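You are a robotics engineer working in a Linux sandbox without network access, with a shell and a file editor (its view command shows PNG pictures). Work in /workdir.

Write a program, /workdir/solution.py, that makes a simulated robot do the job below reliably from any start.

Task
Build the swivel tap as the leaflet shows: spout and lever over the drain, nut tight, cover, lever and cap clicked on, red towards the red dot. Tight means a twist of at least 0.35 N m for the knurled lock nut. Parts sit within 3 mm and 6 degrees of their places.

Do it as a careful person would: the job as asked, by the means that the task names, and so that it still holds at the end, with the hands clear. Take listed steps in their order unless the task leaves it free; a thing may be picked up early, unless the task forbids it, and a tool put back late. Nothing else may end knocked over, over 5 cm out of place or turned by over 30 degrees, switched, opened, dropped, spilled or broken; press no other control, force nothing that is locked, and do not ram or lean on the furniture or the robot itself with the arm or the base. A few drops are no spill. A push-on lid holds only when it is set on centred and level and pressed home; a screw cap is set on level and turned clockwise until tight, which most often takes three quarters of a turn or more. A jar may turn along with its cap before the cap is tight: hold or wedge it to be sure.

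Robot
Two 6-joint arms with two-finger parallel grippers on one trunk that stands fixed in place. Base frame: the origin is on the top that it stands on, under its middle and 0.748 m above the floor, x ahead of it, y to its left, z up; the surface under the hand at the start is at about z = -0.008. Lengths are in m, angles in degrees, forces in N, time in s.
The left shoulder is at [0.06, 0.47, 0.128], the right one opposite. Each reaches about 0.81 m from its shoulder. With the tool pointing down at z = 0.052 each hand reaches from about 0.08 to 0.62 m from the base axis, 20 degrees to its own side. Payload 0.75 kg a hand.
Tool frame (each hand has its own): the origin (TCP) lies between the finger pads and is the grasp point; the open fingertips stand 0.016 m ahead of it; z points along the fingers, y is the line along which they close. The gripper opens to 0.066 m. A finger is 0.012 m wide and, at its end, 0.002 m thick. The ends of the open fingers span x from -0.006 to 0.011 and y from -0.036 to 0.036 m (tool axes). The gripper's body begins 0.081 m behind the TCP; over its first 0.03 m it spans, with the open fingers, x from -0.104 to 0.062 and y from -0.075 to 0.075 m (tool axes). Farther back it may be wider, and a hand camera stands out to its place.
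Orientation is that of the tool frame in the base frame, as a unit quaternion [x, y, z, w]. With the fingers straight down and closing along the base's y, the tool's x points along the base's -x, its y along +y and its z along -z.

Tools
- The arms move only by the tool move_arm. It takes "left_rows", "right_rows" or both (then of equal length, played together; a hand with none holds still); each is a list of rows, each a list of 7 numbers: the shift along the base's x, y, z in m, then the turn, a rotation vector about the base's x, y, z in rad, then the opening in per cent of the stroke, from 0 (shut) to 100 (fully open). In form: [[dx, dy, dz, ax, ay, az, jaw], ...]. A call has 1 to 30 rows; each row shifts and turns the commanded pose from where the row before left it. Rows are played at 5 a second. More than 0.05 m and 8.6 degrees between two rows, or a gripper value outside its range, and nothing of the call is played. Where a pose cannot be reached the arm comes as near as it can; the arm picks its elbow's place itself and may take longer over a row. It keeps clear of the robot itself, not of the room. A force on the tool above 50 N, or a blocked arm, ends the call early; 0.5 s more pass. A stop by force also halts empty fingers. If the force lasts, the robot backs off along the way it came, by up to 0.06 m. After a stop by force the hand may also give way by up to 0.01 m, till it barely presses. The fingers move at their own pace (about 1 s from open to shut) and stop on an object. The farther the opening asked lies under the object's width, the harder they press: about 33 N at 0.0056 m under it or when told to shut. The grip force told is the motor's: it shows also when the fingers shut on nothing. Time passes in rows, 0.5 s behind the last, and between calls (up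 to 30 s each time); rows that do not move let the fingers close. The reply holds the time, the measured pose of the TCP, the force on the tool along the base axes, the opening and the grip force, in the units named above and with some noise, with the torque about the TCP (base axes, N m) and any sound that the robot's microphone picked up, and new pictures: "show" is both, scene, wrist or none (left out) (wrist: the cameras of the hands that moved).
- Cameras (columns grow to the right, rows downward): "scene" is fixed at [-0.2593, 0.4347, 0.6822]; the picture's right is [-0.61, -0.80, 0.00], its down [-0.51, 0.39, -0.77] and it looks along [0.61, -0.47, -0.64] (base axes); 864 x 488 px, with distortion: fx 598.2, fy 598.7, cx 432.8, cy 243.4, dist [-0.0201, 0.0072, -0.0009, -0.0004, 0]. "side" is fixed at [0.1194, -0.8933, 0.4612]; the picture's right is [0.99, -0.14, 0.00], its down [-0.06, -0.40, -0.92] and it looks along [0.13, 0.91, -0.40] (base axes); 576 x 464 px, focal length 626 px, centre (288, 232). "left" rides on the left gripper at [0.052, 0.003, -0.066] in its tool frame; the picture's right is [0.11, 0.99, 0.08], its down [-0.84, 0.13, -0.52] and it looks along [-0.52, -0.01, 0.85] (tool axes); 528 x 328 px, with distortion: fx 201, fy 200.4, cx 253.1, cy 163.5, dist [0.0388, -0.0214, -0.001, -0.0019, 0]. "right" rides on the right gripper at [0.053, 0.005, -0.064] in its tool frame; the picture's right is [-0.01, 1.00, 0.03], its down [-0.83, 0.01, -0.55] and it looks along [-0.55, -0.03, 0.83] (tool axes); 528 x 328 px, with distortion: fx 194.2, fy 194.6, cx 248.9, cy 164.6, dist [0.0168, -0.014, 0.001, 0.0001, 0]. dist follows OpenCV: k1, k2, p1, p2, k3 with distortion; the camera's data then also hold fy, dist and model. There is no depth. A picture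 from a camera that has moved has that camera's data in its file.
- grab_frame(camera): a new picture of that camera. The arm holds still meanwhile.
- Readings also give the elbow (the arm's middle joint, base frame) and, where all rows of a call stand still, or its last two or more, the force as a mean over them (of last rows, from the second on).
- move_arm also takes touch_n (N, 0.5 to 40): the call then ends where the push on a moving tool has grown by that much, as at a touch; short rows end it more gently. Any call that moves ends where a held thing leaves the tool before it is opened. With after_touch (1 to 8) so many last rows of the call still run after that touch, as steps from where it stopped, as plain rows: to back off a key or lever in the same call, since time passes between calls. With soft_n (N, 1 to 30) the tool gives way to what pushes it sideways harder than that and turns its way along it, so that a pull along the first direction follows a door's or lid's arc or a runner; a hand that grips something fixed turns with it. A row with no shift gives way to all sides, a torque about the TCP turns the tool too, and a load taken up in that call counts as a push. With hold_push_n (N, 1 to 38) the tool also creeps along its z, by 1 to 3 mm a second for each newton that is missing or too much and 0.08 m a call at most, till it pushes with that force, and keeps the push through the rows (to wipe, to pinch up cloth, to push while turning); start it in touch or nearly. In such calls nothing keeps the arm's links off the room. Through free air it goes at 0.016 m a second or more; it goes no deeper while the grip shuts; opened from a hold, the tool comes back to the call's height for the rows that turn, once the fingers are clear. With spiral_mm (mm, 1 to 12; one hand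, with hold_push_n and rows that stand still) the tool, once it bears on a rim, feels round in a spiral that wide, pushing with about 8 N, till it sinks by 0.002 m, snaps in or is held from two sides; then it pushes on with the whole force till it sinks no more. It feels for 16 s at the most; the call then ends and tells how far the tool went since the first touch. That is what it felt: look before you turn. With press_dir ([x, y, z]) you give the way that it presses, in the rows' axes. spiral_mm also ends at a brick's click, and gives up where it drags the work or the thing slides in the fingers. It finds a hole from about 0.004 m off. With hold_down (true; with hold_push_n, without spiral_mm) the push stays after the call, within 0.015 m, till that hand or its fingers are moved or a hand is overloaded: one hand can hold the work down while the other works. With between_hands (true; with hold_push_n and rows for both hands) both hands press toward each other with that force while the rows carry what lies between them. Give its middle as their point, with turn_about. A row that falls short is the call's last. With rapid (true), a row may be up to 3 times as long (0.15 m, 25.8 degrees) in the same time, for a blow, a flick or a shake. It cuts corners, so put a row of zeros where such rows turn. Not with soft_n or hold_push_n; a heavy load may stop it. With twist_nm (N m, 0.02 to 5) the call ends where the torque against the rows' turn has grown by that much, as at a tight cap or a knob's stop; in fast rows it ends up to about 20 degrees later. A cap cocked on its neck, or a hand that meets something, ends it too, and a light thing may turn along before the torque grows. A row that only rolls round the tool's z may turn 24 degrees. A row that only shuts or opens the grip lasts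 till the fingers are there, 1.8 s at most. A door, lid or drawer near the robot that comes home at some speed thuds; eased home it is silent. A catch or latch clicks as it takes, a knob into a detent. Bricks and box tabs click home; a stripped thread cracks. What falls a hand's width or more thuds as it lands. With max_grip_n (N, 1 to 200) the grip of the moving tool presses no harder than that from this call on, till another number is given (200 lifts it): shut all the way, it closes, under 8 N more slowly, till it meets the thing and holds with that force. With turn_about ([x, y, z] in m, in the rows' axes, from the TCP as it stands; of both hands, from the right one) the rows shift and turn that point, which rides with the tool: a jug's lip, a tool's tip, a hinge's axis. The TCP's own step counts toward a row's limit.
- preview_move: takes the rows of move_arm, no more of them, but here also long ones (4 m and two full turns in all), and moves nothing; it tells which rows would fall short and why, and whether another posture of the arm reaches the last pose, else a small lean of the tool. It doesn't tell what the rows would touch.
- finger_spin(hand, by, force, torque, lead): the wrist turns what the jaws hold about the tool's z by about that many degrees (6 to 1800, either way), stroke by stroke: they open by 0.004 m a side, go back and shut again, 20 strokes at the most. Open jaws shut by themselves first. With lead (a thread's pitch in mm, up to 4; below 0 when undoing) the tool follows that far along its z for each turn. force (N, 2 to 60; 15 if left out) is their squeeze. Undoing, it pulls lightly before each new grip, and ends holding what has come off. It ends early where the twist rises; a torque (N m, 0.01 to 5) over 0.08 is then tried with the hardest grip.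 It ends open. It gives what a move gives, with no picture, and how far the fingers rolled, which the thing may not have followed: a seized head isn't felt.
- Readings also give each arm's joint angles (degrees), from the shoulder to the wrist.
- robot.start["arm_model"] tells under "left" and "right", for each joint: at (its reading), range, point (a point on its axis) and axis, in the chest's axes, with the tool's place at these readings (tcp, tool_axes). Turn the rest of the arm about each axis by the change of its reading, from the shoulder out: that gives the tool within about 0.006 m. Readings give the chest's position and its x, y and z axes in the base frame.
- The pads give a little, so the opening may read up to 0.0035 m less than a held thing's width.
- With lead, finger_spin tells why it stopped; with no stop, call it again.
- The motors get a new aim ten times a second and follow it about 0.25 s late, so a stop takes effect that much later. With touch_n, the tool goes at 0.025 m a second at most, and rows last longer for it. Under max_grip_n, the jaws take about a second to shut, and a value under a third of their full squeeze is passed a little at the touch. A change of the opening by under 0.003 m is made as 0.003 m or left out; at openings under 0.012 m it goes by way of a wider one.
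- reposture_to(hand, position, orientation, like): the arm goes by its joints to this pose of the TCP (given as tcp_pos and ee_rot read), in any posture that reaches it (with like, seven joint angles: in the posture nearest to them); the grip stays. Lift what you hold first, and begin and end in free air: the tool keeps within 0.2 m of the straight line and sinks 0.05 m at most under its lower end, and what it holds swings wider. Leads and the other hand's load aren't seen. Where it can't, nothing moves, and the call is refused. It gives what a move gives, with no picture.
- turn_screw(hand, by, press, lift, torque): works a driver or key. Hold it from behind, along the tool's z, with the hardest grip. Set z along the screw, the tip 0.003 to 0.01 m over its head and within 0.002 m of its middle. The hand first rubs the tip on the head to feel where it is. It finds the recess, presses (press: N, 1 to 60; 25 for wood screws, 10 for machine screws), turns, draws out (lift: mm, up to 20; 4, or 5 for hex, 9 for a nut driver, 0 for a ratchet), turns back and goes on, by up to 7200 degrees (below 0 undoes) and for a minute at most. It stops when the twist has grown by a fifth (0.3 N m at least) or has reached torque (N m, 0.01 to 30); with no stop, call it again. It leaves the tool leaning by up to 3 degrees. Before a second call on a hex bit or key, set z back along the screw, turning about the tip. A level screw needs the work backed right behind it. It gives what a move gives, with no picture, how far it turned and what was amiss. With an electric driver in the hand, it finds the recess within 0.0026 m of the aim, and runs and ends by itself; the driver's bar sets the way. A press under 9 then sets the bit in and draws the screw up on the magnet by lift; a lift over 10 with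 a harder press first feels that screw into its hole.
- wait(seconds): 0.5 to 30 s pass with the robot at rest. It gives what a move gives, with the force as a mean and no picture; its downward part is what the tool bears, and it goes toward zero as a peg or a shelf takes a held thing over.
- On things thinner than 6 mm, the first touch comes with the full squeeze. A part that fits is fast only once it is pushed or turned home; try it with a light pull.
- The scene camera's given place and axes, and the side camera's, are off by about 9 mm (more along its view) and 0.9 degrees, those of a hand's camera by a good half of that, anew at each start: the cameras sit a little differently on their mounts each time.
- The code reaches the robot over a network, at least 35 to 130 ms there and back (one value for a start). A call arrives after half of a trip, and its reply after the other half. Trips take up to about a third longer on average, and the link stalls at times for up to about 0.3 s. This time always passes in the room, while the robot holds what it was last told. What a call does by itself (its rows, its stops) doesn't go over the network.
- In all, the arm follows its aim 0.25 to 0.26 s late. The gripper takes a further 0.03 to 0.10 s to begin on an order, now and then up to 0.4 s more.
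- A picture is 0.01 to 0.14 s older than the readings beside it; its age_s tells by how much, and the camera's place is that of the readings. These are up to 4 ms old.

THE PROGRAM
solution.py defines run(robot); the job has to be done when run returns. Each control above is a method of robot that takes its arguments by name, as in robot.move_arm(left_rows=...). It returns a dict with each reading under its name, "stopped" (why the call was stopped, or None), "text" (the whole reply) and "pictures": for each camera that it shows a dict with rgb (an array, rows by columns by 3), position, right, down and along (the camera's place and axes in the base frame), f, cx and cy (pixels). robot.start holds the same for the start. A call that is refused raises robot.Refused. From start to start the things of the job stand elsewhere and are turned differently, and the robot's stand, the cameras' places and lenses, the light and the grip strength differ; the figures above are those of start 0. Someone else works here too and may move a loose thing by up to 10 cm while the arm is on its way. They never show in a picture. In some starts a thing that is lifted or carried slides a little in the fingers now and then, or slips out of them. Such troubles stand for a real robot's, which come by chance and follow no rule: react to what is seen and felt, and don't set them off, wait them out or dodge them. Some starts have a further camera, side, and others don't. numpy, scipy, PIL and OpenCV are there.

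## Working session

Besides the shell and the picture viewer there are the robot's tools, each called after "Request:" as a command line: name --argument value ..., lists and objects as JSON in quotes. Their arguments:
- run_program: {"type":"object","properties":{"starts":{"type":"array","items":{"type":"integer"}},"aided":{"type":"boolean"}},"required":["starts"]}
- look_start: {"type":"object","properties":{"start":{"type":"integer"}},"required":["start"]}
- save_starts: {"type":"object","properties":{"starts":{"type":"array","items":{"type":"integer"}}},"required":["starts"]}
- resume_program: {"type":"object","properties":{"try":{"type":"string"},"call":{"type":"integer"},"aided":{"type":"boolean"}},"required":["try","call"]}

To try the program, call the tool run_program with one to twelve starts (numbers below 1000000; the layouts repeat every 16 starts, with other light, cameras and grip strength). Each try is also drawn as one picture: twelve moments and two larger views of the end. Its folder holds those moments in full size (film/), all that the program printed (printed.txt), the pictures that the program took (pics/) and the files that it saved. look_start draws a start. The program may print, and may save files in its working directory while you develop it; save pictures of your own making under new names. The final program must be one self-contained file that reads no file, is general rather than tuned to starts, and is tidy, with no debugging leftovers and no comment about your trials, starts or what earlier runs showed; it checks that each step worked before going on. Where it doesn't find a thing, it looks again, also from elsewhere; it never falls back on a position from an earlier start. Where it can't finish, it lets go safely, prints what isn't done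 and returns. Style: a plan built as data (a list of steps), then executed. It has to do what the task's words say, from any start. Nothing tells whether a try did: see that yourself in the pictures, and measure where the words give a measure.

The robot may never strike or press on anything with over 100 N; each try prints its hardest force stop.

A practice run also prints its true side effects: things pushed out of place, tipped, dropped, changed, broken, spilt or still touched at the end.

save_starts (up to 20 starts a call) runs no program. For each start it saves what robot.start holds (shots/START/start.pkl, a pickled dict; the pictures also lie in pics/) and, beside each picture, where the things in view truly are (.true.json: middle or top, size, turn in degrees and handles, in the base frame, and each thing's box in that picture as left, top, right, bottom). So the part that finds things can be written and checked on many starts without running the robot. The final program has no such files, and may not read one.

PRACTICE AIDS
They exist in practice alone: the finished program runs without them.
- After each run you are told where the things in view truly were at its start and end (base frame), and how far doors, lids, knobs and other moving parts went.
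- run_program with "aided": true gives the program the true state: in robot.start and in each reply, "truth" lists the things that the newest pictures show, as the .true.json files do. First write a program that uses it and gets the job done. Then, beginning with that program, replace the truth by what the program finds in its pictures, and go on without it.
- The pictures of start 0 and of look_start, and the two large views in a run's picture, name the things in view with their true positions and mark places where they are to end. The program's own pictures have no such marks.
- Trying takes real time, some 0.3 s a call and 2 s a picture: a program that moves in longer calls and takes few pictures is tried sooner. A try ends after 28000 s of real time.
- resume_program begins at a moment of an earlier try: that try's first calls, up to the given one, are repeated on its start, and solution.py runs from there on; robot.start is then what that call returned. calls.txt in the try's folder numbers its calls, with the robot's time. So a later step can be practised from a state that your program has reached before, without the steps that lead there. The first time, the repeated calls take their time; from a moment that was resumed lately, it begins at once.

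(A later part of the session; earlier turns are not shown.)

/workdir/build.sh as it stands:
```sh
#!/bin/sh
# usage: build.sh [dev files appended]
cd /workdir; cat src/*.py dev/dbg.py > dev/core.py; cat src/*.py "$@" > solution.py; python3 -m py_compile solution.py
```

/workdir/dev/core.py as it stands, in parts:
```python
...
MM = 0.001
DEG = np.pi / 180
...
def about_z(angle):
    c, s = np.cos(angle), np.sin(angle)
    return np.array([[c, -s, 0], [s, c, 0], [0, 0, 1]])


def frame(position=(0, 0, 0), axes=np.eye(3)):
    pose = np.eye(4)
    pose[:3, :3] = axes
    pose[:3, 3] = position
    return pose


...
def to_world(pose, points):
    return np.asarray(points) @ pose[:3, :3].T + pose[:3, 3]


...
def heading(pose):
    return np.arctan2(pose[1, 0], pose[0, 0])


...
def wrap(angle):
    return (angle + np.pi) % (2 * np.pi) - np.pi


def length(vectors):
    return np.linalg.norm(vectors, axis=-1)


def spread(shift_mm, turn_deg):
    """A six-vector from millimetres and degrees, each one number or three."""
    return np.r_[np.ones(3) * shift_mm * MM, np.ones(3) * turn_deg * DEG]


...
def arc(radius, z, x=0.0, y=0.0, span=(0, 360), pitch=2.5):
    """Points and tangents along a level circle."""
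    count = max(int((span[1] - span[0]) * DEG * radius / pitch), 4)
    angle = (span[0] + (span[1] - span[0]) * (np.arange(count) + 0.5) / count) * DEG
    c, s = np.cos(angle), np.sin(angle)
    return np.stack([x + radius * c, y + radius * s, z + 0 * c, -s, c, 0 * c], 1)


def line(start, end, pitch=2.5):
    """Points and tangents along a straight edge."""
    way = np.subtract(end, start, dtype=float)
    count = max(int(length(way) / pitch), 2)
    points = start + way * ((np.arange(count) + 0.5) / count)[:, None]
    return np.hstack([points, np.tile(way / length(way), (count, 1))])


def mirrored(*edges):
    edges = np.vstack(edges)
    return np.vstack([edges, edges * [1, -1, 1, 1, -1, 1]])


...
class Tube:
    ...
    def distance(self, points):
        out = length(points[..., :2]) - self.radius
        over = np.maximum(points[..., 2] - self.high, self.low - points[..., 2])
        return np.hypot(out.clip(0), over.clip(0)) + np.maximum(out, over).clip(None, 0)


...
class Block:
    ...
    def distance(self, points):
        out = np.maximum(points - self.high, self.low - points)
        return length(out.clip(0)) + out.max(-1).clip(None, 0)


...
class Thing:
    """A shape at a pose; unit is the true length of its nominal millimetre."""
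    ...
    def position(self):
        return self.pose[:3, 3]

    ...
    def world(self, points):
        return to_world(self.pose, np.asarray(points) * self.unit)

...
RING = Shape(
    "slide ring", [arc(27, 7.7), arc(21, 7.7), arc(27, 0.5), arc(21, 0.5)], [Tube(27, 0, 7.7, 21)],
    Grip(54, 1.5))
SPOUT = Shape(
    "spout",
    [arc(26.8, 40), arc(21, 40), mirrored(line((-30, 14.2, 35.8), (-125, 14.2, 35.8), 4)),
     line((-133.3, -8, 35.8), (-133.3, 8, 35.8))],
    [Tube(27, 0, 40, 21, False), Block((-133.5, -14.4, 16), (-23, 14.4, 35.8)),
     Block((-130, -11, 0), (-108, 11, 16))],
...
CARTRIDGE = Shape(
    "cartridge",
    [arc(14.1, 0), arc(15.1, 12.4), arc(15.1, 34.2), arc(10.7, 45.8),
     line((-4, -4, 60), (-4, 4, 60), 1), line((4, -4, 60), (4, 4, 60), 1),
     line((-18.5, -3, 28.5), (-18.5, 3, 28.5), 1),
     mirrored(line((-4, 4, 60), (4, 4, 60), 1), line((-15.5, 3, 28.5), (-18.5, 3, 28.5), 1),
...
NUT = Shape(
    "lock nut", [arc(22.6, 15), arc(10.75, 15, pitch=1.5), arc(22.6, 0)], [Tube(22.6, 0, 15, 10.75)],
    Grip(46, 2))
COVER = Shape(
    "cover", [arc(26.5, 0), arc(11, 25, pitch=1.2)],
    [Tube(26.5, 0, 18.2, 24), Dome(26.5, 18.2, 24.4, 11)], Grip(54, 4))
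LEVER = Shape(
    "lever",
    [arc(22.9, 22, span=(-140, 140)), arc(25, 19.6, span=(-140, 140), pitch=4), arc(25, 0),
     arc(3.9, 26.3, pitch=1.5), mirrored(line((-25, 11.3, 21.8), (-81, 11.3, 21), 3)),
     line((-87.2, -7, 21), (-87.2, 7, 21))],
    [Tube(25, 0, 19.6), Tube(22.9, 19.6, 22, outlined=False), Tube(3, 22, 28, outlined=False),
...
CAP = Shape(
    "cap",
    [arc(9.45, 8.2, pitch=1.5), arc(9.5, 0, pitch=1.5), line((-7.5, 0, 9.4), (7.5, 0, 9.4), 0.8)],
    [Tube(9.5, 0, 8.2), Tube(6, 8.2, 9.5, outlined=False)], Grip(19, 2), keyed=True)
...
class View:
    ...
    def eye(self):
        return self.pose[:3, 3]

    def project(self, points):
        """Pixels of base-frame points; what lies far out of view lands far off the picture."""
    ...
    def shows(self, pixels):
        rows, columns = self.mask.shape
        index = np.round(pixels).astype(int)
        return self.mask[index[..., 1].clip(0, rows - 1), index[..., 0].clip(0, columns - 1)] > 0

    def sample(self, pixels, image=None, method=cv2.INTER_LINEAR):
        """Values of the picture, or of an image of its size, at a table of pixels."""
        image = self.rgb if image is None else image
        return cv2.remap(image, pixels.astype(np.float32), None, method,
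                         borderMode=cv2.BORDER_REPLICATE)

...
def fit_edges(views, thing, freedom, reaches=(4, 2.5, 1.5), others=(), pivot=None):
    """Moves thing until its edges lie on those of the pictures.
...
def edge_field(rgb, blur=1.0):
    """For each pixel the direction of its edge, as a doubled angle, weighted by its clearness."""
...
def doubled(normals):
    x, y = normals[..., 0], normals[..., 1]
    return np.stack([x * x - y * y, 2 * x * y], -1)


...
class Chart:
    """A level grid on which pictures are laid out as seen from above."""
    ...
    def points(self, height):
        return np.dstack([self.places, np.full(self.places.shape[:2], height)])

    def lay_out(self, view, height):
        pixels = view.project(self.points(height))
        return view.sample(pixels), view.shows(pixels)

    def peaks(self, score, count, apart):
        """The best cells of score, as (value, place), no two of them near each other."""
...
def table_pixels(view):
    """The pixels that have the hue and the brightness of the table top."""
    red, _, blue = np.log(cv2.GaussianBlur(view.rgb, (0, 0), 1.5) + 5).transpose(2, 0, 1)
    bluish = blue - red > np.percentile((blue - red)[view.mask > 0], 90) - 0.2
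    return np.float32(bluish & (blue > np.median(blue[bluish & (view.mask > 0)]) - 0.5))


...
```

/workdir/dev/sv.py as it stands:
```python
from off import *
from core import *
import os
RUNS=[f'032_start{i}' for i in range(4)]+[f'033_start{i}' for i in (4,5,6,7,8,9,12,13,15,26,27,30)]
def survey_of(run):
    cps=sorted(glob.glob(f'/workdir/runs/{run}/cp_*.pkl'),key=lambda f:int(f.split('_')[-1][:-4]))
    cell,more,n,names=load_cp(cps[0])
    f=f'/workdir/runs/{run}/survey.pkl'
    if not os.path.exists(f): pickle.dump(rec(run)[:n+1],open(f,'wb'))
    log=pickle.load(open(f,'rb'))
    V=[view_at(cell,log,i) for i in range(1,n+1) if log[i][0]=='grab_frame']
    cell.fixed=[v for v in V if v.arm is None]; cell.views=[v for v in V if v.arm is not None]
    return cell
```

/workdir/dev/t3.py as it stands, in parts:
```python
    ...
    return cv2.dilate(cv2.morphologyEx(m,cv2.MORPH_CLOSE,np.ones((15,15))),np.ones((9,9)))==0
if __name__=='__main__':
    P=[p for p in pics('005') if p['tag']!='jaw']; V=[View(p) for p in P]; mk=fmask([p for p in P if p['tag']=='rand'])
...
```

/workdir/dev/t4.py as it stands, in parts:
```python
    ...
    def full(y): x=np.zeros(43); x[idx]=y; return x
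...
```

View /workdir/pics/m.png

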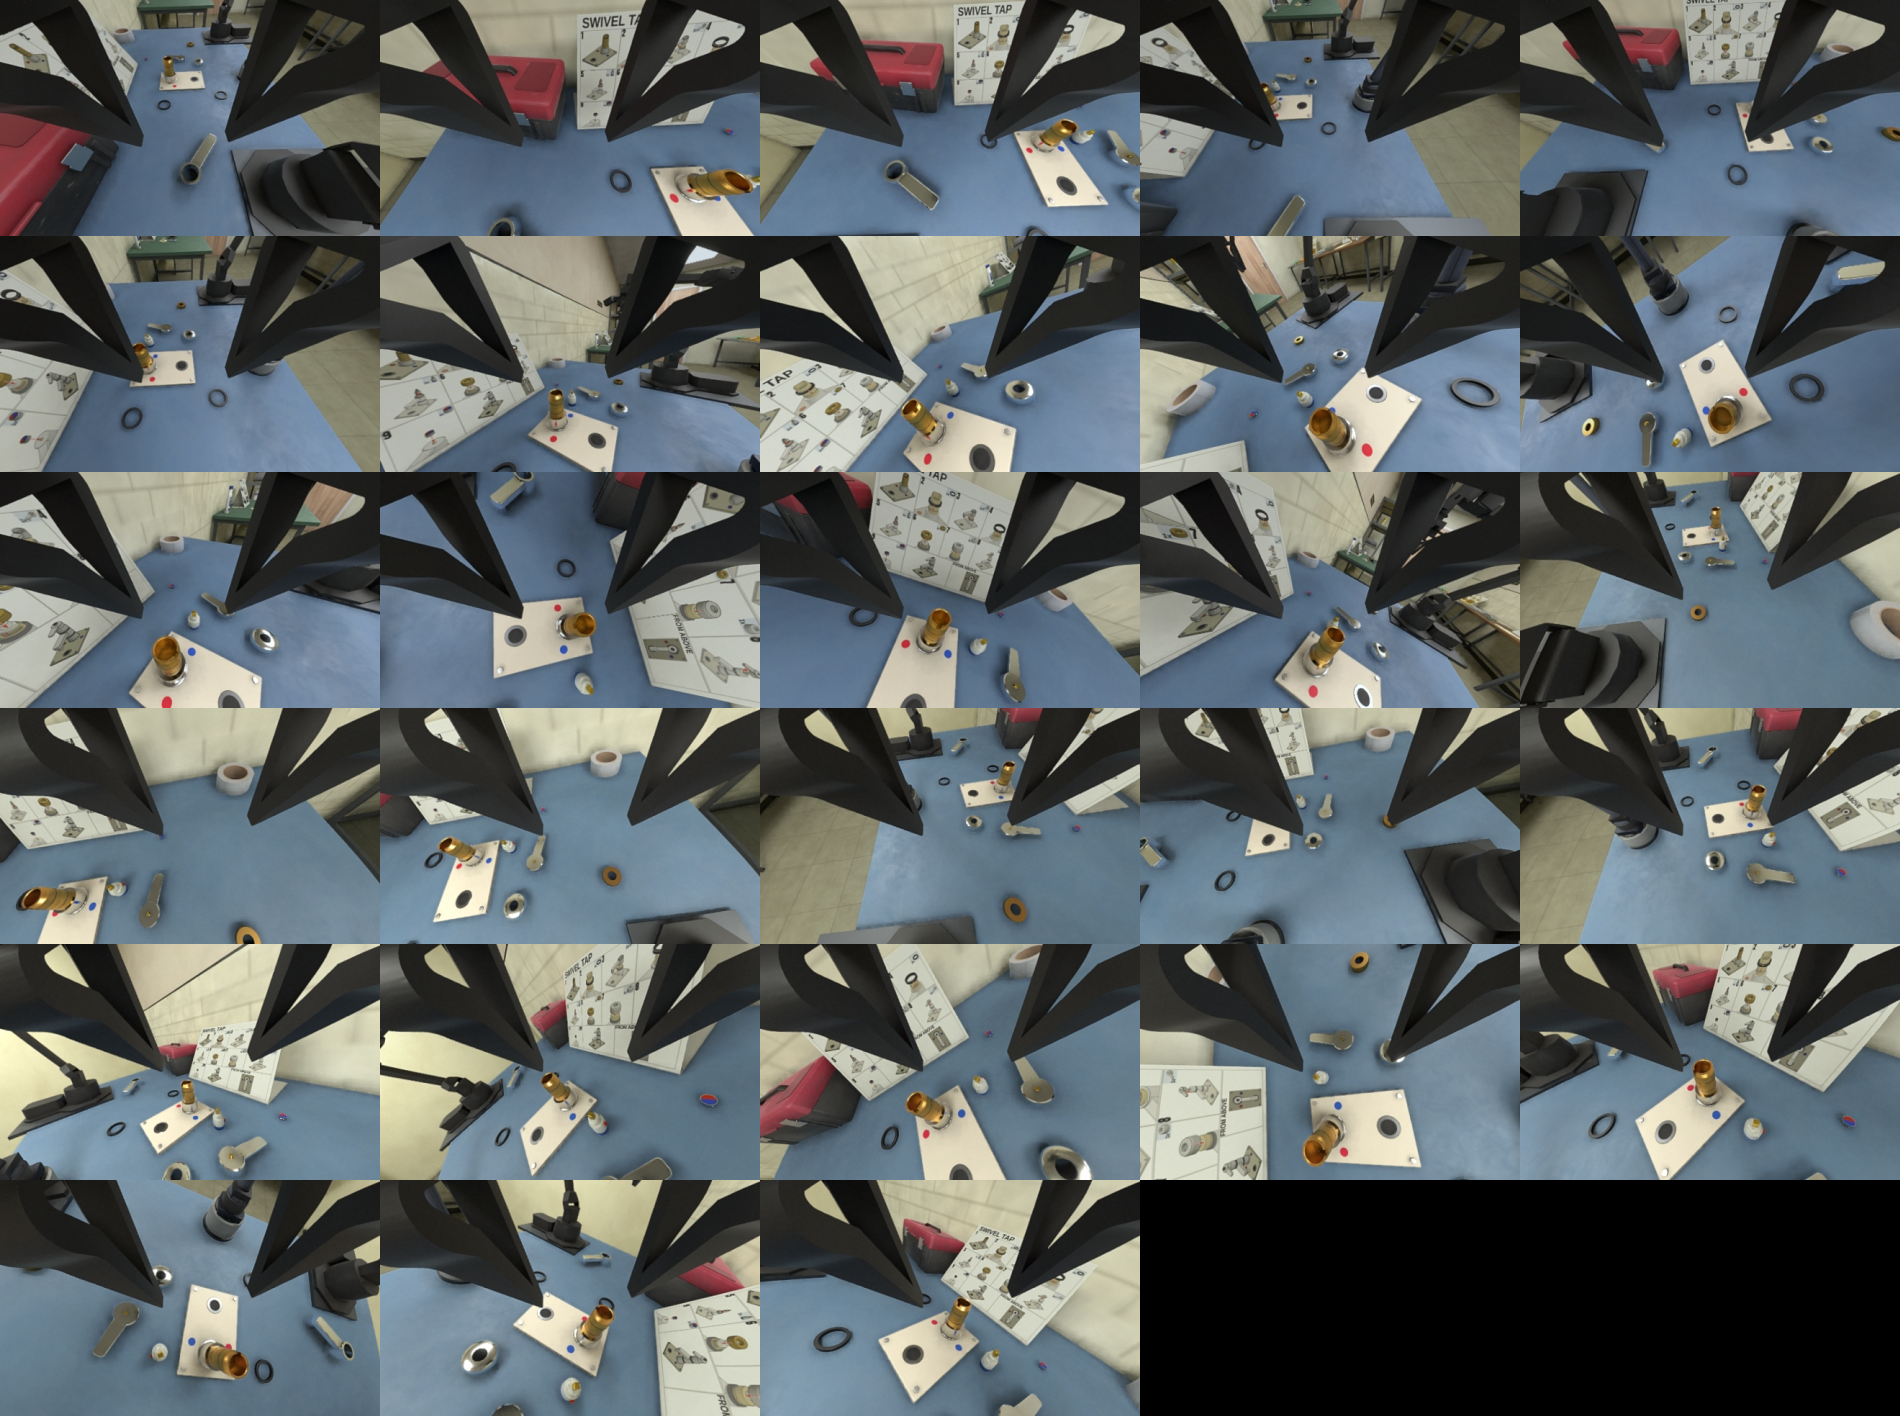

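```bash
cd /workdir/dev && sed -i "s/^RUNS=.*/RUNS=[f'032_start{i}' for i in range(4)]+[f'033_start{i}' for i in (4,5,6,7,8,9,12,13,15,26,27,30)]+['009_start11','009_start14','010_start10']/" sv.py && cat > t31.py <<'E'
from sv import *
import time
RIMS = {RING: (7.7, [27, 21]), SPOUT: (40, [26.8, 21]), CARTRIDGE: (34.2, [15.1]), NUT: (15, [22.6, 10.75]), COVER: (24, [11]), LEVER: (21, [24,3.9]), CAP: (8.2, [9.45])}
def pooled(chart,views,h):
    total=weights=0
    P=chart.points(h)
    for v in views:
        rgb,shown=chart.lay_out(v,h)
        w=np.float32(shown*(v.eye[2]-h)/length(P-v.eye)**3)[...,None]
        total=total+w*edge_field(rgb,0.6); weights=weights+w
    return total/(weights+3)
def rim_score(field,radii,pitch):
    n=int(max(radii)/pitch)+3; g=np.stack(np.meshgrid(*[np.arange(-n,n+1)]*2),-1); d=length(g)+1e-9
    s=0
    for r in radii:
        k=np.exp(-((d-r/pitch)/0.8)**2); k=k[...,None]*doubled(g/d[...,None])/k.sum()
        s=s+sum(cv2.filter2D(field[...,i],-1,k[...,i]) for i in (0,1))
    return s/len(radii)
if __name__=='__main__':
  for run in RUNS:
    c=survey_of(run); t0=time.time(); u=c.plate.unit; chart=Chart((-0.05,-0.6),(0.62,0.6),2*MM); out=[]
    for sh,(h,radii) in RIMS.items():
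        f=pooled(chart,c.views,c.table.level+h*u); s=rim_score(f,np.array(radii)*u,chart.pitch)
        pk=chart.peaks(s,12,12*MM); T=[t for t in c.loose if t.shape is sh]
        good=[i for i,(v,p) in enumerate(pk) if min(length(p-t.position[:2]) for t in T)<8*MM]
        out.append(f"{sh.name[-4:]} {good} {min([pk[i][0] for i in good],default=0):.2f}/{max(v for i,(v,p) in enumerate(pk) if i not in good):.2f}")
    print(run,' | '.join(out),round(time.time()-t0))
E
python3 t31.py
```

```text
032_start0 ring [0, 1, 5, 9] 0.42/0.55 | pout [0] 0.57/0.35 | idge [0] 0.45/0.36 |  nut [0] 0.78/0.54 | over [0] 0.71/0.51 | ever [0] 0.37/0.36 | cap [2] 0.49/0.74 8
032_start1 ring [0, 1] 0.70/0.70 | pout [0] 0.71/0.41 | idge [1] 0.37/0.39 |  nut [0] 0.77/0.62 | over [0] 0.57/0.54 | ever [1] 0.35/0.39 | cap [2] 0.63/0.83 7
032_start2 ring [0, 1] 0.71/0.64 | pout [0] 0.70/0.34 | idge [0] 0.41/0.38 |  nut [0] 0.73/0.65 | over [0] 0.54/0.45 | ever [0] 0.39/0.33 | cap [2] 0.50/0.78 6
032_start3 ring [0, 2, 4] 0.50/0.63 | pout [0] 0.63/0.31 | idge [0] 0.52/0.41 |  nut [0] 0.87/0.57 | over [0] 0.80/0.55 | ever [1] 0.37/0.44 | cap [2] 0.50/0.77 6
033_start4 ring [0, 1] 0.69/0.64 | pout [0] 0.65/0.32 | idge [1] 0.38/0.43 |  nut [0] 0.78/0.62 | over [0] 0.80/0.50 | ever [1] 0.39/0.40 | cap [2] 0.44/0.75 6
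033_start5 ring [0, 1] 0.68/0.66 | pout [0] 0.58/0.35 | idge [0] 0.50/0.40 |  nut [0] 0.79/0.69 | over [0] 0.70/0.54 | ever [2] 0.37/0.42 | cap [4] 0.43/0.73 8
033_start6 ring [0, 1] 0.62/0.60 | pout [0] 0.59/0.34 | idge [1] 0.37/0.37 |  nut [0] 0.72/0.60 | over [0] 0.61/0.58 | ever [1] 0.41/0.41 | cap [2] 0.53/0.77 7
033_start7 ring [0, 1] 0.68/0.62 | pout [0] 0.65/0.31 | idge [1] 0.35/0.38 |  nut [0] 0.73/0.64 | over [0] 0.70/0.39 | ever [0] 0.33/0.33 | cap [5] 0.35/0.76 7
033_start8 ring [0, 1] 0.68/0.61 | pout [0] 0.70/0.33 | idge [0] 0.44/0.44 |  nut [0] 0.82/0.64 | over [0] 0.73/0.46 | ever [1] 0.34/0.39 | cap [2] 0.49/0.79 6
033_start9 ring [0, 1] 0.65/0.60 | pout [0] 0.70/0.32 | idge [0] 0.51/0.44 |  nut [0] 0.72/0.65 | over [0] 0.60/0.47 | ever [1] 0.33/0.34 | cap [3] 0.45/0.76 9
033_start12 ring [0, 1] 0.76/0.65 | pout [0] 0.69/0.34 | idge [0] 0.42/0.39 |  nut [0] 0.81/0.64 | over [0] 0.69/0.50 | ever [2] 0.30/0.44 | cap [7] 0.35/0.77 6
033_start13 ring [0, 1] 0.69/0.58 | pout [0] 0.58/0.32 | idge [0] 0.44/0.36 |  nut [0] 0.67/0.63 | over [0] 0.54/0.48 | ever [0] 0.40/0.36 | cap [2] 0.44/0.75 7
033_start15 ring [0, 1] 0.64/0.58 | pout [0] 0.68/0.34 | idge [3] 0.36/0.44 |  nut [0] 0.76/0.63 | over [0] 0.72/0.49 | ever [2] 0.31/0.40 | cap [5] 0.42/0.79 7
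033_start26 ring [0, 1] 0.73/0.73 | pout [0] 0.69/0.32 | idge [0] 0.46/0.37 |  nut [0] 0.77/0.63 | over [0] 0.73/0.46 | ever [0] 0.40/0.39 | cap [2] 0.61/0.75 7
033_start27 ring [0, 1] 0.68/0.62 | pout [0] 0.73/0.35 | idge [0] 0.42/0.40 |  nut [0] 0.74/0.67 | over [0] 0.76/0.42 | ever [1] 0.36/0.41 | cap [4] 0.43/0.78 7
033_start30 ring [0, 1] 0.69/0.62 | pout [0] 0.63/0.32 | idge [0] 0.41/0.37 |  nut [0] 0.76/0.57 | over [0] 0.67/0.43 | ever [0] 0.42/0.37 | cap [5] 0.35/0.69 6
009_start11 ring [0, 1] 0.63/0.59 | pout [0] 0.67/0.40 | idge [4] 0.33/0.41 |  nut [0] 0.79/0.68 | over [0] 0.78/0.59 | ever [3] 0.28/0.44 | cap [7] 0.37/0.77 7
009_start14 ring [0, 1] 0.66/0.59 | pout [0] 0.62/0.29 | idge [0] 0.47/0.39 |  nut [0] 0.79/0.60 | over [0] 0.68/0.49 | ever [0] 0.43/0.39 | cap [4] 0.36/0.73 7
010_start10 ring [0, 2] 0.69/0.71 | pout [0] 0.68/0.32 | idge [0] 0.45/0.39 |  nut [0] 0.76/0.60 | over [0] 0.73/0.47 | ever [1] 0.34/0.37 | cap [2] 0.54/0.74 7
```

```bash
cd /workdir/dev && cat > t32.py <<'E'
from t31 import *
def tint(v):
    L=np.log(v.rgb+10); return L-np.median(L[(table_pixels(v)>0)&(v.mask>0)],0)
ims=[];stats={}
for run in RUNS[:16]:
    c=survey_of(run); T=[tint(v) for v in c.views]; col=[]
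    print(run,[np.median(v.rgb[(table_pixels(v)>0)&(v.mask>0)],0) for v in c.views[2::14]])
    for sh,(h,radii) in RIMS.items():
        t=[t for t in c.loose if t.shape is sh][0]; R=30 if sh is not CAP else 15
        g=np.stack(np.meshgrid(*[np.linspace(-R,R,110)]*2),-1); P=t.world(np.dstack([g,np.full(g.shape[:2],h)])); tot=W=0
        for v,L in zip(c.views,T):
            px=v.project(P); w=(v.shows(px)*(v.eye[2]-P[...,2])/length(P-v.eye)**3)[...,None]; tot=tot+w*v.sample(px,L); W=W+w
        m=tot/W; col.append((np.exp(m)*[100,130,160]-10).clip(0,255).astype(np.uint8)[...,::-1])
    ims.append(np.vstack(col))
cv2.imwrite('/workdir/pics/m.png',np.hstack(ims))
E
python3 t32.py
```

```text
032_start0 [array([ 95., 111., 111.], dtype=float32), array([100., 108., 126.], dtype=float32)]
032_start1 [array([111., 151., 158.], dtype=float32), array([129., 162., 156.], dtype=float32)]
032_start2 [array([104., 117., 135.], dtype=float32), array([ 97., 103., 120.], dtype=float32)]
032_start3 [array([ 91., 111., 110.], dtype=float32), array([ 98., 110., 120.], dtype=float32)]
033_start4 [array([ 83., 108., 114.], dtype=float32), array([ 98., 121., 125.], dtype=float32)]
033_start5 [array([ 98., 124., 151.], dtype=float32), array([112., 138., 155.], dtype=float32)]
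033_start6 [array([67., 91., 97.], dtype=float32), array([ 76., 101., 106.], dtype=float32)]
033_start7 [array([ 99., 114., 128.], dtype=float32), array([ 82.,  97., 105.], dtype=float32)]
033_start8 [array([ 80.,  93., 107.], dtype=float32), array([ 99., 120., 124.], dtype=float32)]
033_start9 [array([100., 122., 145.], dtype=float32), array([ 72.,  84., 104.], dtype=float32)]
033_start12 [array([ 95., 109., 133.], dtype=float32), array([ 91.,  99., 133.], dtype=float32)]
033_start13 [array([ 92., 105., 109.], dtype=float32), array([ 79.,  87., 101.], dtype=float32)]
033_start15 [array([ 80., 105., 111.], dtype=float32), array([ 97., 117., 120.], dtype=float32)]
033_start26 [array([114., 131., 157.], dtype=float32), array([136., 156., 165.], dtype=float32)]
033_start27 [array([114., 128., 134.], dtype=float32), array([112., 122., 123.], dtype=float32)]
033_start30 [array([ 90., 112., 129.], dtype=float32), array([ 73.,  97., 108.], dtype=float32)]
```

View /workdir/pics/m.png

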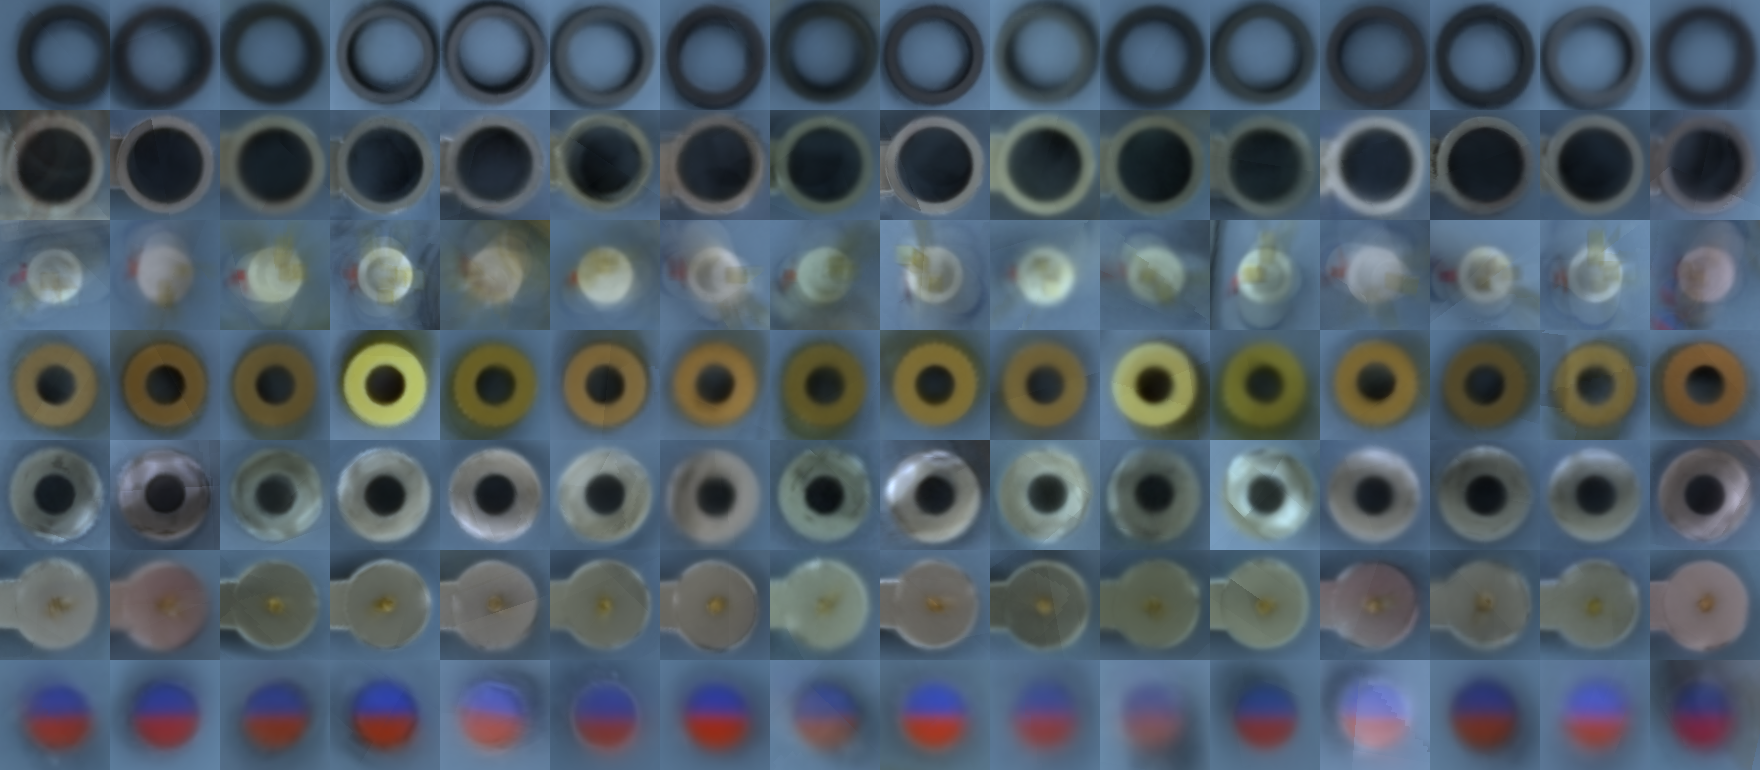

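```bash
cd /workdir/dev && cat > t33.py <<'E'
from t31 import *
MIX=np.array([[1/3,1/3,1/3],[1,0,-1],[.5,-1,.5]],np.float32)
def tint(v):
    L=np.log(v.rgb+10)@MIX.T; return L-np.median(L[(table_pixels(v)>0)&(v.mask>0)],0)
P={RING:[arc(24,7.7),arc(5,0),arc(38,0)],SPOUT:[arc(24,40),arc(12,40),mirrored(line((-35,9,35.8),(-125,9,35.8),10))],CARTRIDGE:[arc(10,34),line((-17.5,-1,27),(-17.5,1,27)),arc(2,58)],
 NUT:[arc(17,15),arc(6,15)],COVER:[arc(17,24),arc(6,24)],LEVER:[arc(12,22),mirrored(line((-30,6,21),(-80,6,21),8))],CAP:[arc(2,9,0,5),arc(2,9,0,-5)]}
S={};S1={}
for run in RUNS:
    c=survey_of(run); T=[tint(v) for v in c.views]
    for t in c.loose:
      for k,p in enumerate(P[t.shape]):
        X=t.world(p[:,:3])[None]; tot=W=0; one=[]
        for v,L in zip(c.views,T):
            px=v.project(X); w=(v.shows(px)*(v.eye[2]-X[...,2])/length(X-v.eye)**3)[...,None]; s=v.sample(px,L); tot=tot+w*s; W=W+w
            if w.min()>4: one.append(s[0].mean(0))
        S.setdefault((t.shape.name,k),[]).append((tot/W)[0].mean(0)); S1.setdefault((t.shape.name,k),[]).extend(one)
np.set_printoptions(precision=2)
for k in S: print(k,np.median(S[k],0),np.std(S[k],0),np.min(S[k],0),np.max(S[k],0),'single',np.std(S1[k],0))
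E
python3 t33.py
```

```text
('slide ring', 0) [-0.71  0.22  0.01] [0.19 0.04 0.02] [-1.06  0.08 -0.03] [-0.33  0.28  0.06] single [0.27 0.07 0.03]
('slide ring', 1) [-0.08  0.01  0.  ] [0.09 0.02 0.  ] [-0.29 -0.01 -0.01] [0.07 0.1  0.01] single [0.12 0.02 0.  ]
('slide ring', 2) [-0.04  0.01  0.  ] [0.08 0.02 0.  ] [-0.24 -0.01 -0.01] [0.11 0.08 0.01] single [0.1  0.04 0.01]
('spout', 0) [-0.15  0.38 -0.  ] [0.12 0.05 0.03] [-0.28  0.3  -0.07] [0.22 0.46 0.06] single [0.24 0.1  0.04]
('spout', 1) [-1.13  0.08 -0.  ] [0.1  0.06 0.03] [-1.26  0.03 -0.08] [-0.96  0.28  0.04] single [0.21 0.14 0.05]
('spout', 2) [-0.15  0.45 -0.02] [0.14 0.05 0.04] [-0.31  0.38 -0.1 ] [0.2  0.59 0.07] single [0.23 0.07 0.04]
('cartridge', 0) [ 0.11  0.43 -0.04] [0.07 0.06 0.04] [ 0.    0.33 -0.09] [0.31 0.57 0.08] single [0.17 0.15 0.05]
('cartridge', 1) [-0.5   0.7   0.23] [0.23 0.2  0.1 ] [-0.84  0.43  0.02] [0.02 1.05 0.38] single [0.36 0.37 0.19]
('cartridge', 2) [-0.14  0.97 -0.19] [0.21 0.18 0.08] [-0.51  0.75 -0.37] [ 0.14  1.46 -0.01] single [0.33 0.31 0.12]
('lock nut', 0) [-0.27  1.12 -0.16] [0.21 0.14 0.08] [-0.69  0.88 -0.39] [ 0.2   1.42 -0.08] single [0.28 0.2  0.11]
('lock nut', 1) [-1.12  0.38 -0.04] [0.11 0.17 0.05] [-1.41  0.22 -0.17] [-0.89  0.98 -0.  ] single [0.21 0.25 0.06]
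('cover', 0) [-0.05  0.41 -0.02] [0.16 0.04 0.04] [-0.32  0.33 -0.08] [0.28 0.51 0.07] single [0.16 0.06 0.04]
('cover', 1) [-1.23  0.24 -0.01] [0.16 0.05 0.04] [-1.5   0.13 -0.07] [-0.8   0.33  0.08] single [0.24 0.11 0.04]
('lever', 0) [-0.18  0.51 -0.04] [0.11 0.04 0.06] [-0.4   0.41 -0.11] [0.02 0.61 0.1 ] single [0.28 0.05 0.05]
('lever', 1) [-0.1   0.48 -0.03] [0.11 0.04 0.05] [-0.39  0.37 -0.1 ] [0.09 0.55 0.07] single [0.23 0.05 0.05]
('cap', 0) [-0.42  1.08  0.35] [0.2  0.33 0.11] [-0.63  0.64  0.16] [0.21 1.79 0.62] single [0.25 0.45 0.15]
('cap', 1) [-0.33 -0.34  0.25] [0.16 0.14 0.05] [-0.5  -0.62  0.15] [ 0.15 -0.05  0.33] single [0.21 0.3  0.1 ]
```

```bash
cd /workdir && cat > src/57_finding.py <<'E'
# ---------------------------------------------------------------- finding parts

# A tint is how much lighter, warmer and more purple than the table a surface looks.
TINT_AXES = np.float32([[1 / 3, 1 / 3, 1 / 3], [1, 0, -1], [0.5, -1, 0.5]])
BARE, BLACK, HOLE = (-0.05, 0, 0), (-0.7, 0.22, 0), (-1.15, 0.22, 0)
CHROME, WHITE, BRASS = (-0.12, 0.45, 0), (0.1, 0.43, 0), (-0.25, 1.1, -0.17)
RED, BLUE = (-0.45, 1.1, 0.35), (-0.33, -0.35, 0.25)


@dataclass
class Look:
    """A part from above: circles of these radii at one height, and patches with their tints."""
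    height: float
    radii: list
    patches: list


LOOKS = {
    RING: Look(7.7, [27, 21], [(arc(24, 7.7), BLACK), (arc(5, 0), BARE)]),
    SPOUT: Look(40, [26.8, 21], [(arc(24, 40), CHROME), (arc(12, 40), HOLE),
                                 (mirrored(line((-35, 10, 35.8), (-125, 10, 35.8), 9)), CHROME)]),
    CARTRIDGE: Look(34.2, [15.1], [(arc(10, 34.2), WHITE), (arc(2, 58), BRASS),
                                   (line((-17.5, -2, 27), (-17.5, 2, 27)), RED)]),
    NUT: Look(15, [22.6, 10.75], [(arc(17, 15), BRASS), (arc(6, 15), HOLE)]),
    COVER: Look(24.4, [11], [(arc(17, 24.4), CHROME), (arc(6, 24.4), HOLE)]),
    LEVER: Look(21, [24], [(arc(12, 22), CHROME), (arc(1, 25), BRASS),
                           (mirrored(line((-30, 8, 21), (-82, 8, 21), 6)), CHROME)]),
    CAP: Look(8.2, [9.45], [(arc(3, 9, 0, 5), RED), (arc(3, 9, 0, -5), BLUE)]),
}


def likeness(tints, wanted):
    tolerance = [0.35, 0.1, 0.06] + np.abs(wanted) * [0, 0.25, 0.3]
    return 1 / (1 + (((tints - wanted) / tolerance) ** 2).sum(-1) / 3)


def circle_strength(field, radius):
    """For each cell, how well the edge field agrees with a circle of that many cells around it."""
    steps = np.arange(-int(radius) - 3, int(radius) + 4)
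    offsets = np.stack(np.meshgrid(steps, steps), -1)
    band = np.exp(-((length(offsets) - radius) / 0.8) ** 2)
    kernel = doubled(offsets) * (band / band.sum() / (length(offsets) ** 2 + 1e-9))[..., None]
    return sum(cv2.filter2D(field[..., axis], -1, kernel[..., axis]) for axis in (0, 1))


class Pool:
    """Pictures of the table taken together; at each point the nearest and steepest count most."""

    def __init__(self, views):
        self.views, self.tints = views, {}
        for view in views:
            tints = np.log(view.rgb + 10) @ TINT_AXES.T
            self.tints[view] = tints - np.median(tints[table_pixels(view) * view.mask > 0], 0)

    def mean(self, points, read):
        total, weights = 0, 0.3
        for view in self.views:
            pixels = view.project(points)
            nearness = (view.eye - points)[..., 2].clip(0) / length(view.eye - points) ** 3
            weight = np.float32(view.shows(pixels) * nearness)[..., None]
            total, weights = total + weight * read(view, pixels), weights + weight
        return total / weights

    def likeness(self, shape, poses, unit):
        """For each pose, how well the tints agree with that part standing there."""
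        scores = []
        for patch, wanted in LOOKS[shape].patches:
            points = np.array([to_world(pose, patch[:, :3] * unit) for pose in poses])
            tints = self.mean(points, lambda view, pixels: view.sample(pixels, self.tints[view]))
            scores.append(likeness(tints, wanted).mean(1))
        return np.exp(np.log(scores).mean(0))

    def candidates(self, shape, chart, level, unit, others):
        """Where a part may stand on that level clear of the others, as (merit, part)."""
        look = LOOKS[shape]
        field = self.mean(chart.points(level + look.height * unit),
                          lambda view, pixels: edge_field(view.sample(pixels), 0.6))
        score = sum(circle_strength(field, radius * unit / chart.pitch) for radius in look.radii)
        for other in others:
            score[other.distance(chart.points(level + 9 * MM)) < 6 * MM] = 0
        for _, place in chart.peaks(score, 14, 5 * MM):
            poses = [frame((*place, level), about_z(yaw * DEG))
                     for yaw in range(0, 360, 4 if shape.keyed else 360)]
            tinted = self.likeness(shape, poses, unit)
            if tinted.max() < 0.3:
                continue
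            part = Thing(shape, poses[tinted.argmax()], unit)
            seeing = [view for view in self.views if view.shows(view.project(part.position))]
            near = sorted(seeing, key=lambda view: length(view.eye - part.position))[:6]
            fit = fit_edges(near, part, spread((3, 3, 0), (0, 0, 4)), (3, 2, 1.5), others)
            fit.tinted = self.likeness(shape, [fit.thing.pose], unit)[0]
            yield fit.share * fit.tinted, fit


E
./build.sh; cd dev; cat > t34.py <<'E'
from sv import *
import time,sys
mode=sys.argv[1]
for run in RUNS:
    c=survey_of(run); t0=time.time(); u=c.plate.unit; chart=Chart((-0.05,-0.6),(0.62,0.6),2*MM); out=[]
    pool=Pool(c.views if mode=='all' else c.views[:6]+c.views[14:20])
    for sh in LOOKS:
        T=[t for t in c.loose if t.shape is sh]
        if mode=='few':
            T=T[:1]; p=T[0].position; chart=Chart(p[:2]-.14,p[:2]+.14,2*MM)
            pool=Pool(sorted([v for v in c.views if v.shows(v.project(p))],key=lambda v:length(v.eye-p))[:2])
        C=sorted(pool.candidates(sh,chart,c.table.level,u,[c.plate,*c.stand]),key=lambda x:-x[0])
        s=sh.name[-4:]
        for t in T:
            g=[(m,f) for m,f in C if length(f.thing.position-t.position)<15*MM]
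            if g: m,f=g[0]; s+=f" {f.share:.2f}x{f.tinted:.2f}={m:.2f} d{length(f.thing.position-t.position)/MM:.0f}"+(f" a{wrap(heading(f.thing.pose)-heading(t.pose))/DEG:.0f}" if sh.keyed else '')
            else: s+=' MISSED'
        b=[m for m,f in C if min(length(f.thing.position-t.position) for t in c.loose if t.shape is sh)>15*MM]
        out.append(s+f" /{max(b,default=0):.2f}")
    print(run[4:].replace('start',''),'|'.join(out).replace('0.','.'),round(time.time()-t0))
E
python3 t34.py all > /tmp/a.txt & python3 t34.py few > /tmp/b.txt; wait; cat /tmp/a.txt; echo; cat /tmp/b.txt
```

```text
0 ring .67x.93=.62 d7 .87x.98=.86 d6 /.00|pout .75x.91=.68 d0 a1 /.14|idge .79x.70=.55 d0 a-2 /.12| nut .78x.81=.63 d0 /.24|over .86x.84=.73 d0 /.20|ever .63x.90=.56 d0 a0 /.14|cap .71x.86=.61 d1 a-3 /.00 13
1 ring .62x.84=.53 d0 .73x.83=.61 d0 /.00|pout .88x.83=.73 d0 a0 /.10|idge .73x.80=.58 d0 a-0 /.14| nut .87x.74=.64 d0 /.16|over .70x.62=.44 d0 /.17|ever .61x.62=.38 d0 a0 /.10|cap .81x.80=.65 d0 a0 /.00 12
2 ring .83x.90=.75 d0 .65x.97=.62 d1 /.00|pout .86x.82=.70 d0 a0 /.06|idge .78x.73=.57 d0 a-0 /.11| nut .88x.85=.75 d0 /.00|over .69x.77=.54 d1 /.13|ever .62x.75=.47 d0 a-0 /.13|cap .66x.84=.55 d0 a-2 /.00 12
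3 ring .87x.85=.75 d0 .85x.95=.81 d0 /.00|pout .84x.81=.68 d0 a-0 /.19|idge .87x.69=.60 d0 a-0 /.19| nut .92x.35=.32 d0 /.25|over .82x.88=.72 d0 /.11|ever .75x.84=.63 d0 a1 /.22|cap .68x.68=.46 d0 a-2 /.00 12
4 ring .80x.79=.63 d0 .81x.95=.77 d0 /.00|pout .84x.86=.72 d0 a-0 /.14|idge .87x.63=.55 d0 a-1 /.17| nut .90x.57=.52 d0 /.22|over .67x.89=.60 d0 /.19|ever .69x.88=.61 d0 a-0 /.15|cap .64x.67=.43 d1 a6 /.00 12
5 ring .81x.85=.69 d0 .75x.82=.62 d0 /.00|pout .66x.75=.50 d0 a1 /.08|idge .78x.51=.40 d0 a-1 /.14| nut .91x.79=.72 d0 /.21|over .67x.87=.58 d0 /.24|ever .69x.87=.60 d0 a0 /.14|cap .86x.85=.73 d0 a-1 /.00 13
6 ring .68x.92=.62 d1 .54x.82=.45 d2 /.00|pout .69x.76=.53 d0 a-1 /.09|idge .72x.80=.58 d0 a-1 /.13| nut .82x.72=.59 d0 /.20|over .70x.90=.63 d1 /.14|ever .68x.96=.66 d0 a-0 /.16|cap .55x.67=.36 d1 a-1 /.00 13
7 ring .83x.90=.75 d0 .71x.84=.60 d0 /.00|pout .76x.59=.45 d0 a0 /.11|idge .75x.59=.45 d0 a1 /.15| nut .81x.60=.49 d0 /.00|over .73x.66=.48 d0 /.00|ever .59x.70=.41 d0 a-0 /.12|cap .59x.61=.36 d0 a1 /.00 12
8 ring .83x.92=.77 d0 .86x.91=.78 d0 /.00|pout .90x.79=.71 d0 a-0 /.21|idge .84x.53=.45 d0 a-1 /.13| nut .93x.72=.68 d0 /.21|over .74x.89=.66 d0 /.19|ever .69x.94=.64 d0 a0 /.20|cap .66x.73=.48 d0 a-2 /.00 12
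9 ring .63x.84=.53 d1 .60x.96=.57 d0 /.00|pout .58x.68=.40 d0 a-174 /.08|idge .73x.55=.40 d0 a1 /.10| nut .91x.88=.80 d0 /.00|over .53x.64=.34 d1 /.13|ever .57x.80=.46 d0 a0 /.15|cap .67x.74=.49 d0 a-0 /.00 12
12 ring .76x.95=.72 d0 .70x.91=.64 d0 /.00|pout .75x.65=.48 d0 a-1 /.09|idge .75x.60=.45 d0 a-2 /.11| nut MISSED /.00|over .76x.74=.56 d0 /.10|ever MISSED /.12|cap .72x.45=.33 d0 a-2 /.00 13
13 ring .81x.97=.79 d0 .65x.97=.63 d1 /.00|pout .62x.73=.45 d0 a-0 /.12|idge .77x.56=.44 d0 a-0 /.11| nut .82x.35=.28 d0 /.00|over .62x.54=.34 d0 /.10|ever .59x.73=.43 d0 a-1 /.15|cap .73x.81=.59 d0 a5 /.00 13
15 ring .88x.89=.78 d0 .88x.83=.73 d0 /.00|pout .72x.69=.50 d0 a0 /.09|idge .71x.86=.61 d0 a1 /.12| nut .69x.64=.44 d2 /.00|over .69x.94=.65 d1 /.14|ever .64x.69=.44 d0 a0 /.14|cap .64x.36=.23 d0 a-1 /.00 13
26 ring .81x.95=.77 d0 .68x.82=.56 d0 /.00|pout .78x.84=.65 d0 a0 /.21|idge .76x.75=.57 d0 a-0 /.16| nut .75x.81=.60 d1 /.00|over .72x.78=.56 d1 /.19|ever .50x.88=.44 d0 a-0 /.12|cap .72x.79=.56 d0 a-0 /.00 13
27 ring .82x.85=.69 d0 .71x.95=.68 d0 /.00|pout .74x.82=.61 d0 a-1 /.10|idge .73x.72=.53 d0 a-1 /.14| nut .74x.75=.56 d0 /.17|over .75x.90=.67 d0 /.15|ever .63x.81=.51 d1 a-0 /.14|cap .61x.76=.47 d1 a0 /.00 12
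30 ring .63x.86=.55 d0 .79x.79=.63 d1 /.00|pout .61x.71=.43 d0 a-1 /.06|idge .79x.52=.41 d0 a-0 /.10| nut .90x.74=.67 d0 /.00|over .69x.63=.44 d0 /.14|ever .71x.65=.46 d0 a0 /.12|cap .59x.60=.35 d0 a-3 /.00 13
11 ring .80x.87=.70 d0 .78x.90=.70 d0 /.00|pout .81x.81=.65 d0 a0 /.11|idge .73x.68=.49 d0 a-1 /.14| nut .75x.72=.54 d0 /.00|over .77x.89=.69 d0 /.17|ever MISSED /.16|cap .60x.62=.37 d1 a-1 /.00 13
14 ring .53x.96=.51 d0 .78x.94=.73 d0 /.00|pout .67x.78=.52 d0 a0 /.13|idge .74x.63=.46 d0 a-1 /.10| nut .92x.77=.70 d0 /.00|over .63x.80=.50 d0 /.12|ever .61x.52=.32 d0 a1 /.14|cap .55x.70=.38 d0 a-1 /.00 13
10 ring .87x.98=.85 d0 .83x.89=.74 d0 /.00|pout .80x.71=.57 d0 a0 /.17|idge .82x.74=.60 d0 a2 /.14| nut .91x.43=.39 d0 /.00|over .74x.72=.53 d1 /.16|ever .57x.75=.43 d0 a-0 /.12|cap .72x.84=.61 d0 a-1 /.00 12

0 ring .87x.89=.78 d7 /.00|pout .60x.58=.35 d1 a-93 /.18|idge .56x.69=.39 d1 a2 /.00| nut .92x.67=.62 d1 /.27|over .86x.79=.68 d1 /.26|ever .74x.89=.66 d2 a0 /.11|cap .79x.57=.45 d2 a4 /.00 2
1 ring .75x.83=.63 d1 /.00|pout .89x.81=.72 d0 a0 /.10|idge .79x.62=.49 d0 a-0 /.16| nut .78x.60=.47 d1 /.22|over .78x.67=.52 d1 /.14|ever .50x.82=.41 d0 a-1 /.20|cap .74x.46=.34 d0 a11 /.00 2
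2 ring .79x.88=.70 d0 /.00|pout .89x.66=.58 d0 a-1 /.09|idge .85x.57=.48 d0 a0 /.11| nut .91x.67=.61 d1 /.00|over .82x.75=.61 d1 /.10|ever .72x.57=.41 d0 a-0 /.08|cap .77x.75=.57 d0 a-5 /.00 2
3 ring .92x.74=.68 d0 /.00|pout .78x.75=.59 d0 a0 /.19|idge .85x.53=.45 d0 a1 /.00| nut .92x.52=.47 d0 /.00|over .83x.82=.68 d0 /.16|ever .78x.57=.45 d0 a-1 /.19|cap .85x.45=.38 d1 a-2 /.00 2
4 ring .67x.76=.51 d1 /.00|pout .56x.48=.27 d0 a121 /.19|idge .87x.80=.70 d0 a-0 /.20| nut .77x.52=.40 d0 /.00|over .65x.82=.53 d0 /.14|ever .71x.86=.61 d0 a0 /.18|cap .55x.79=.44 d0 a-5 /.00 2
5 ring .82x.79=.65 d1 /.00|pout .74x.71=.53 d5 a1 /.00|idge .82x.53=.44 d0 a0 /.07| nut .96x.76=.74 d0 /.00|over .74x.75=.55 d0 /.13|ever .72x.74=.53 d0 a0 /.23|cap .60x.57=.34 d1 a48 /.00 2
6 ring .82x.81=.67 d1 /.00|pout .72x.71=.51 d2 a-0 /.23|idge .89x.66=.59 d0 a-1 /.15| nut .95x.75=.71 d1 /.00|over .69x.82=.57 d1 /.11|ever .61x.78=.47 d1 a-0 /.14|cap .48x.49=.23 d2 a34 /.00 2
7 ring .87x.83=.72 d1 /.00|pout .84x.55=.46 d0 a0 /.00|idge .79x.55=.43 d0 a2 /.00| nut .87x.64=.56 d0 /.00|over .64x.48=.31 d0 /.10|ever .57x.69=.40 d2 a0 /.14|cap .80x.76=.61 d1 a-3 /.00 2
8 ring .89x.84=.75 d0 /.00|pout .88x.69=.61 d0 a-1 /.17|idge .75x.42=.32 d0 a-164 /.14| nut .90x.60=.53 d0 /.00|over .74x.82=.60 d1 /.13|ever .74x.87=.65 d0 a0 /.17|cap .48x.55=.26 d3 a3 /.00 2
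9 ring .86x.88=.76 d1 /.00|pout .58x.62=.36 d1 a-140 /.14|idge .72x.59=.43 d0 a-1 /.14| nut .95x.71=.67 d1 /.09|over .53x.57=.30 d1 /.13|ever .63x.66=.42 d1 a-0 /.16|cap .80x.80=.64 d0 a-2 /.00 2
12 ring .80x.89=.71 d0 /.00|pout .60x.57=.34 d0 a99 /.12|idge .84x.53=.44 d0 a-2 /.12| nut .85x.32=.27 d1 /.00|over .69x.71=.49 d1 /.23|ever .60x.39=.23 d0 a-0 /.12|cap .76x.58=.44 d1 a4 /.00 1
13 ring .87x.86=.75 d1 /.00|pout .70x.63=.44 d1 a-1 /.18|idge .70x.51=.36 d0 a-13 /.05| nut .59x.68=.40 d1 /.15|over .65x.51=.33 d1 /.09|ever .64x.61=.39 d1 a-1 /.08|cap .75x.77=.57 d1 a0 /.00 2
15 ring .92x.85=.78 d0 /.00|pout .74x.61=.45 d1 a-1 /.00|idge .42x.49=.20 d12 a-121 /.12| nut .97x.66=.64 d2 /.27|over .65x.79=.51 d0 /.00|ever .68x.85=.57 d1 a2 /.27|cap .91x.64=.59 d0 a-1 /.00 2
26 ring .90x.94=.84 d1 /.00|pout .56x.60=.34 d0 a118 /.12|idge .69x.76=.53 d1 a1 /.00| nut .83x.62=.52 d1 /.19|over .72x.58=.42 d0 /.13|ever .60x.67=.40 d3 a-2 /.29|cap .52x.66=.35 d1 a17 /.00 1
27 ring .86x.61=.53 d1 /.00|pout .88x.61=.54 d0 a1 /.12|idge .80x.67=.54 d0 a-1 /.00| nut .94x.65=.61 d1 /.00|over .74x.78=.57 d0 /.13|ever .72x.55=.39 d1 a-1 /.23|cap .70x.54=.38 d1 a0 /.00 2
30 ring .76x.86=.65 d1 /.00|pout .75x.65=.48 d1 a-1 /.14|idge .80x.52=.42 d0 a-3 /.10| nut .87x.58=.50 d0 /.16|over .69x.56=.39 d0 /.06|ever .51x.59=.30 d0 a-119 /.20|cap .76x.52=.40 d1 a6 /.00 2
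11 ring .93x.72=.67 d1 /.00|pout .73x.75=.55 d0 a-0 /.00|idge .69x.72=.49 d0 a-1 /.10| nut .94x.81=.76 d1 /.00|over .67x.74=.50 d0 /.17|ever .75x.77=.58 d1 a-2 /.27|cap .88x.77=.68 d0 a-1 /.00 2
14 ring .69x.94=.65 d2 /.00|pout .81x.78=.63 d0 a0 /.15|idge .78x.59=.46 d0 a-2 /.12| nut .90x.78=.70 d0 /.26|over .61x.69=.42 d0 /.11|ever .49x.34=.17 d1 a-114 /.17|cap .66x.74=.49 d0 a13 /.00 2
10 ring .88x.86=.76 d0 /.00|pout .81x.53=.43 d0 a-1 /.09|idge .80x.67=.54 d0 a-1 /.09| nut .95x.37=.35 d1 /.21|over .63x.55=.35 d1 /.00|ever .63x.63=.40 d1 a-1 /.19|cap .75x.68=.51 d0 a4 /.00 2
```

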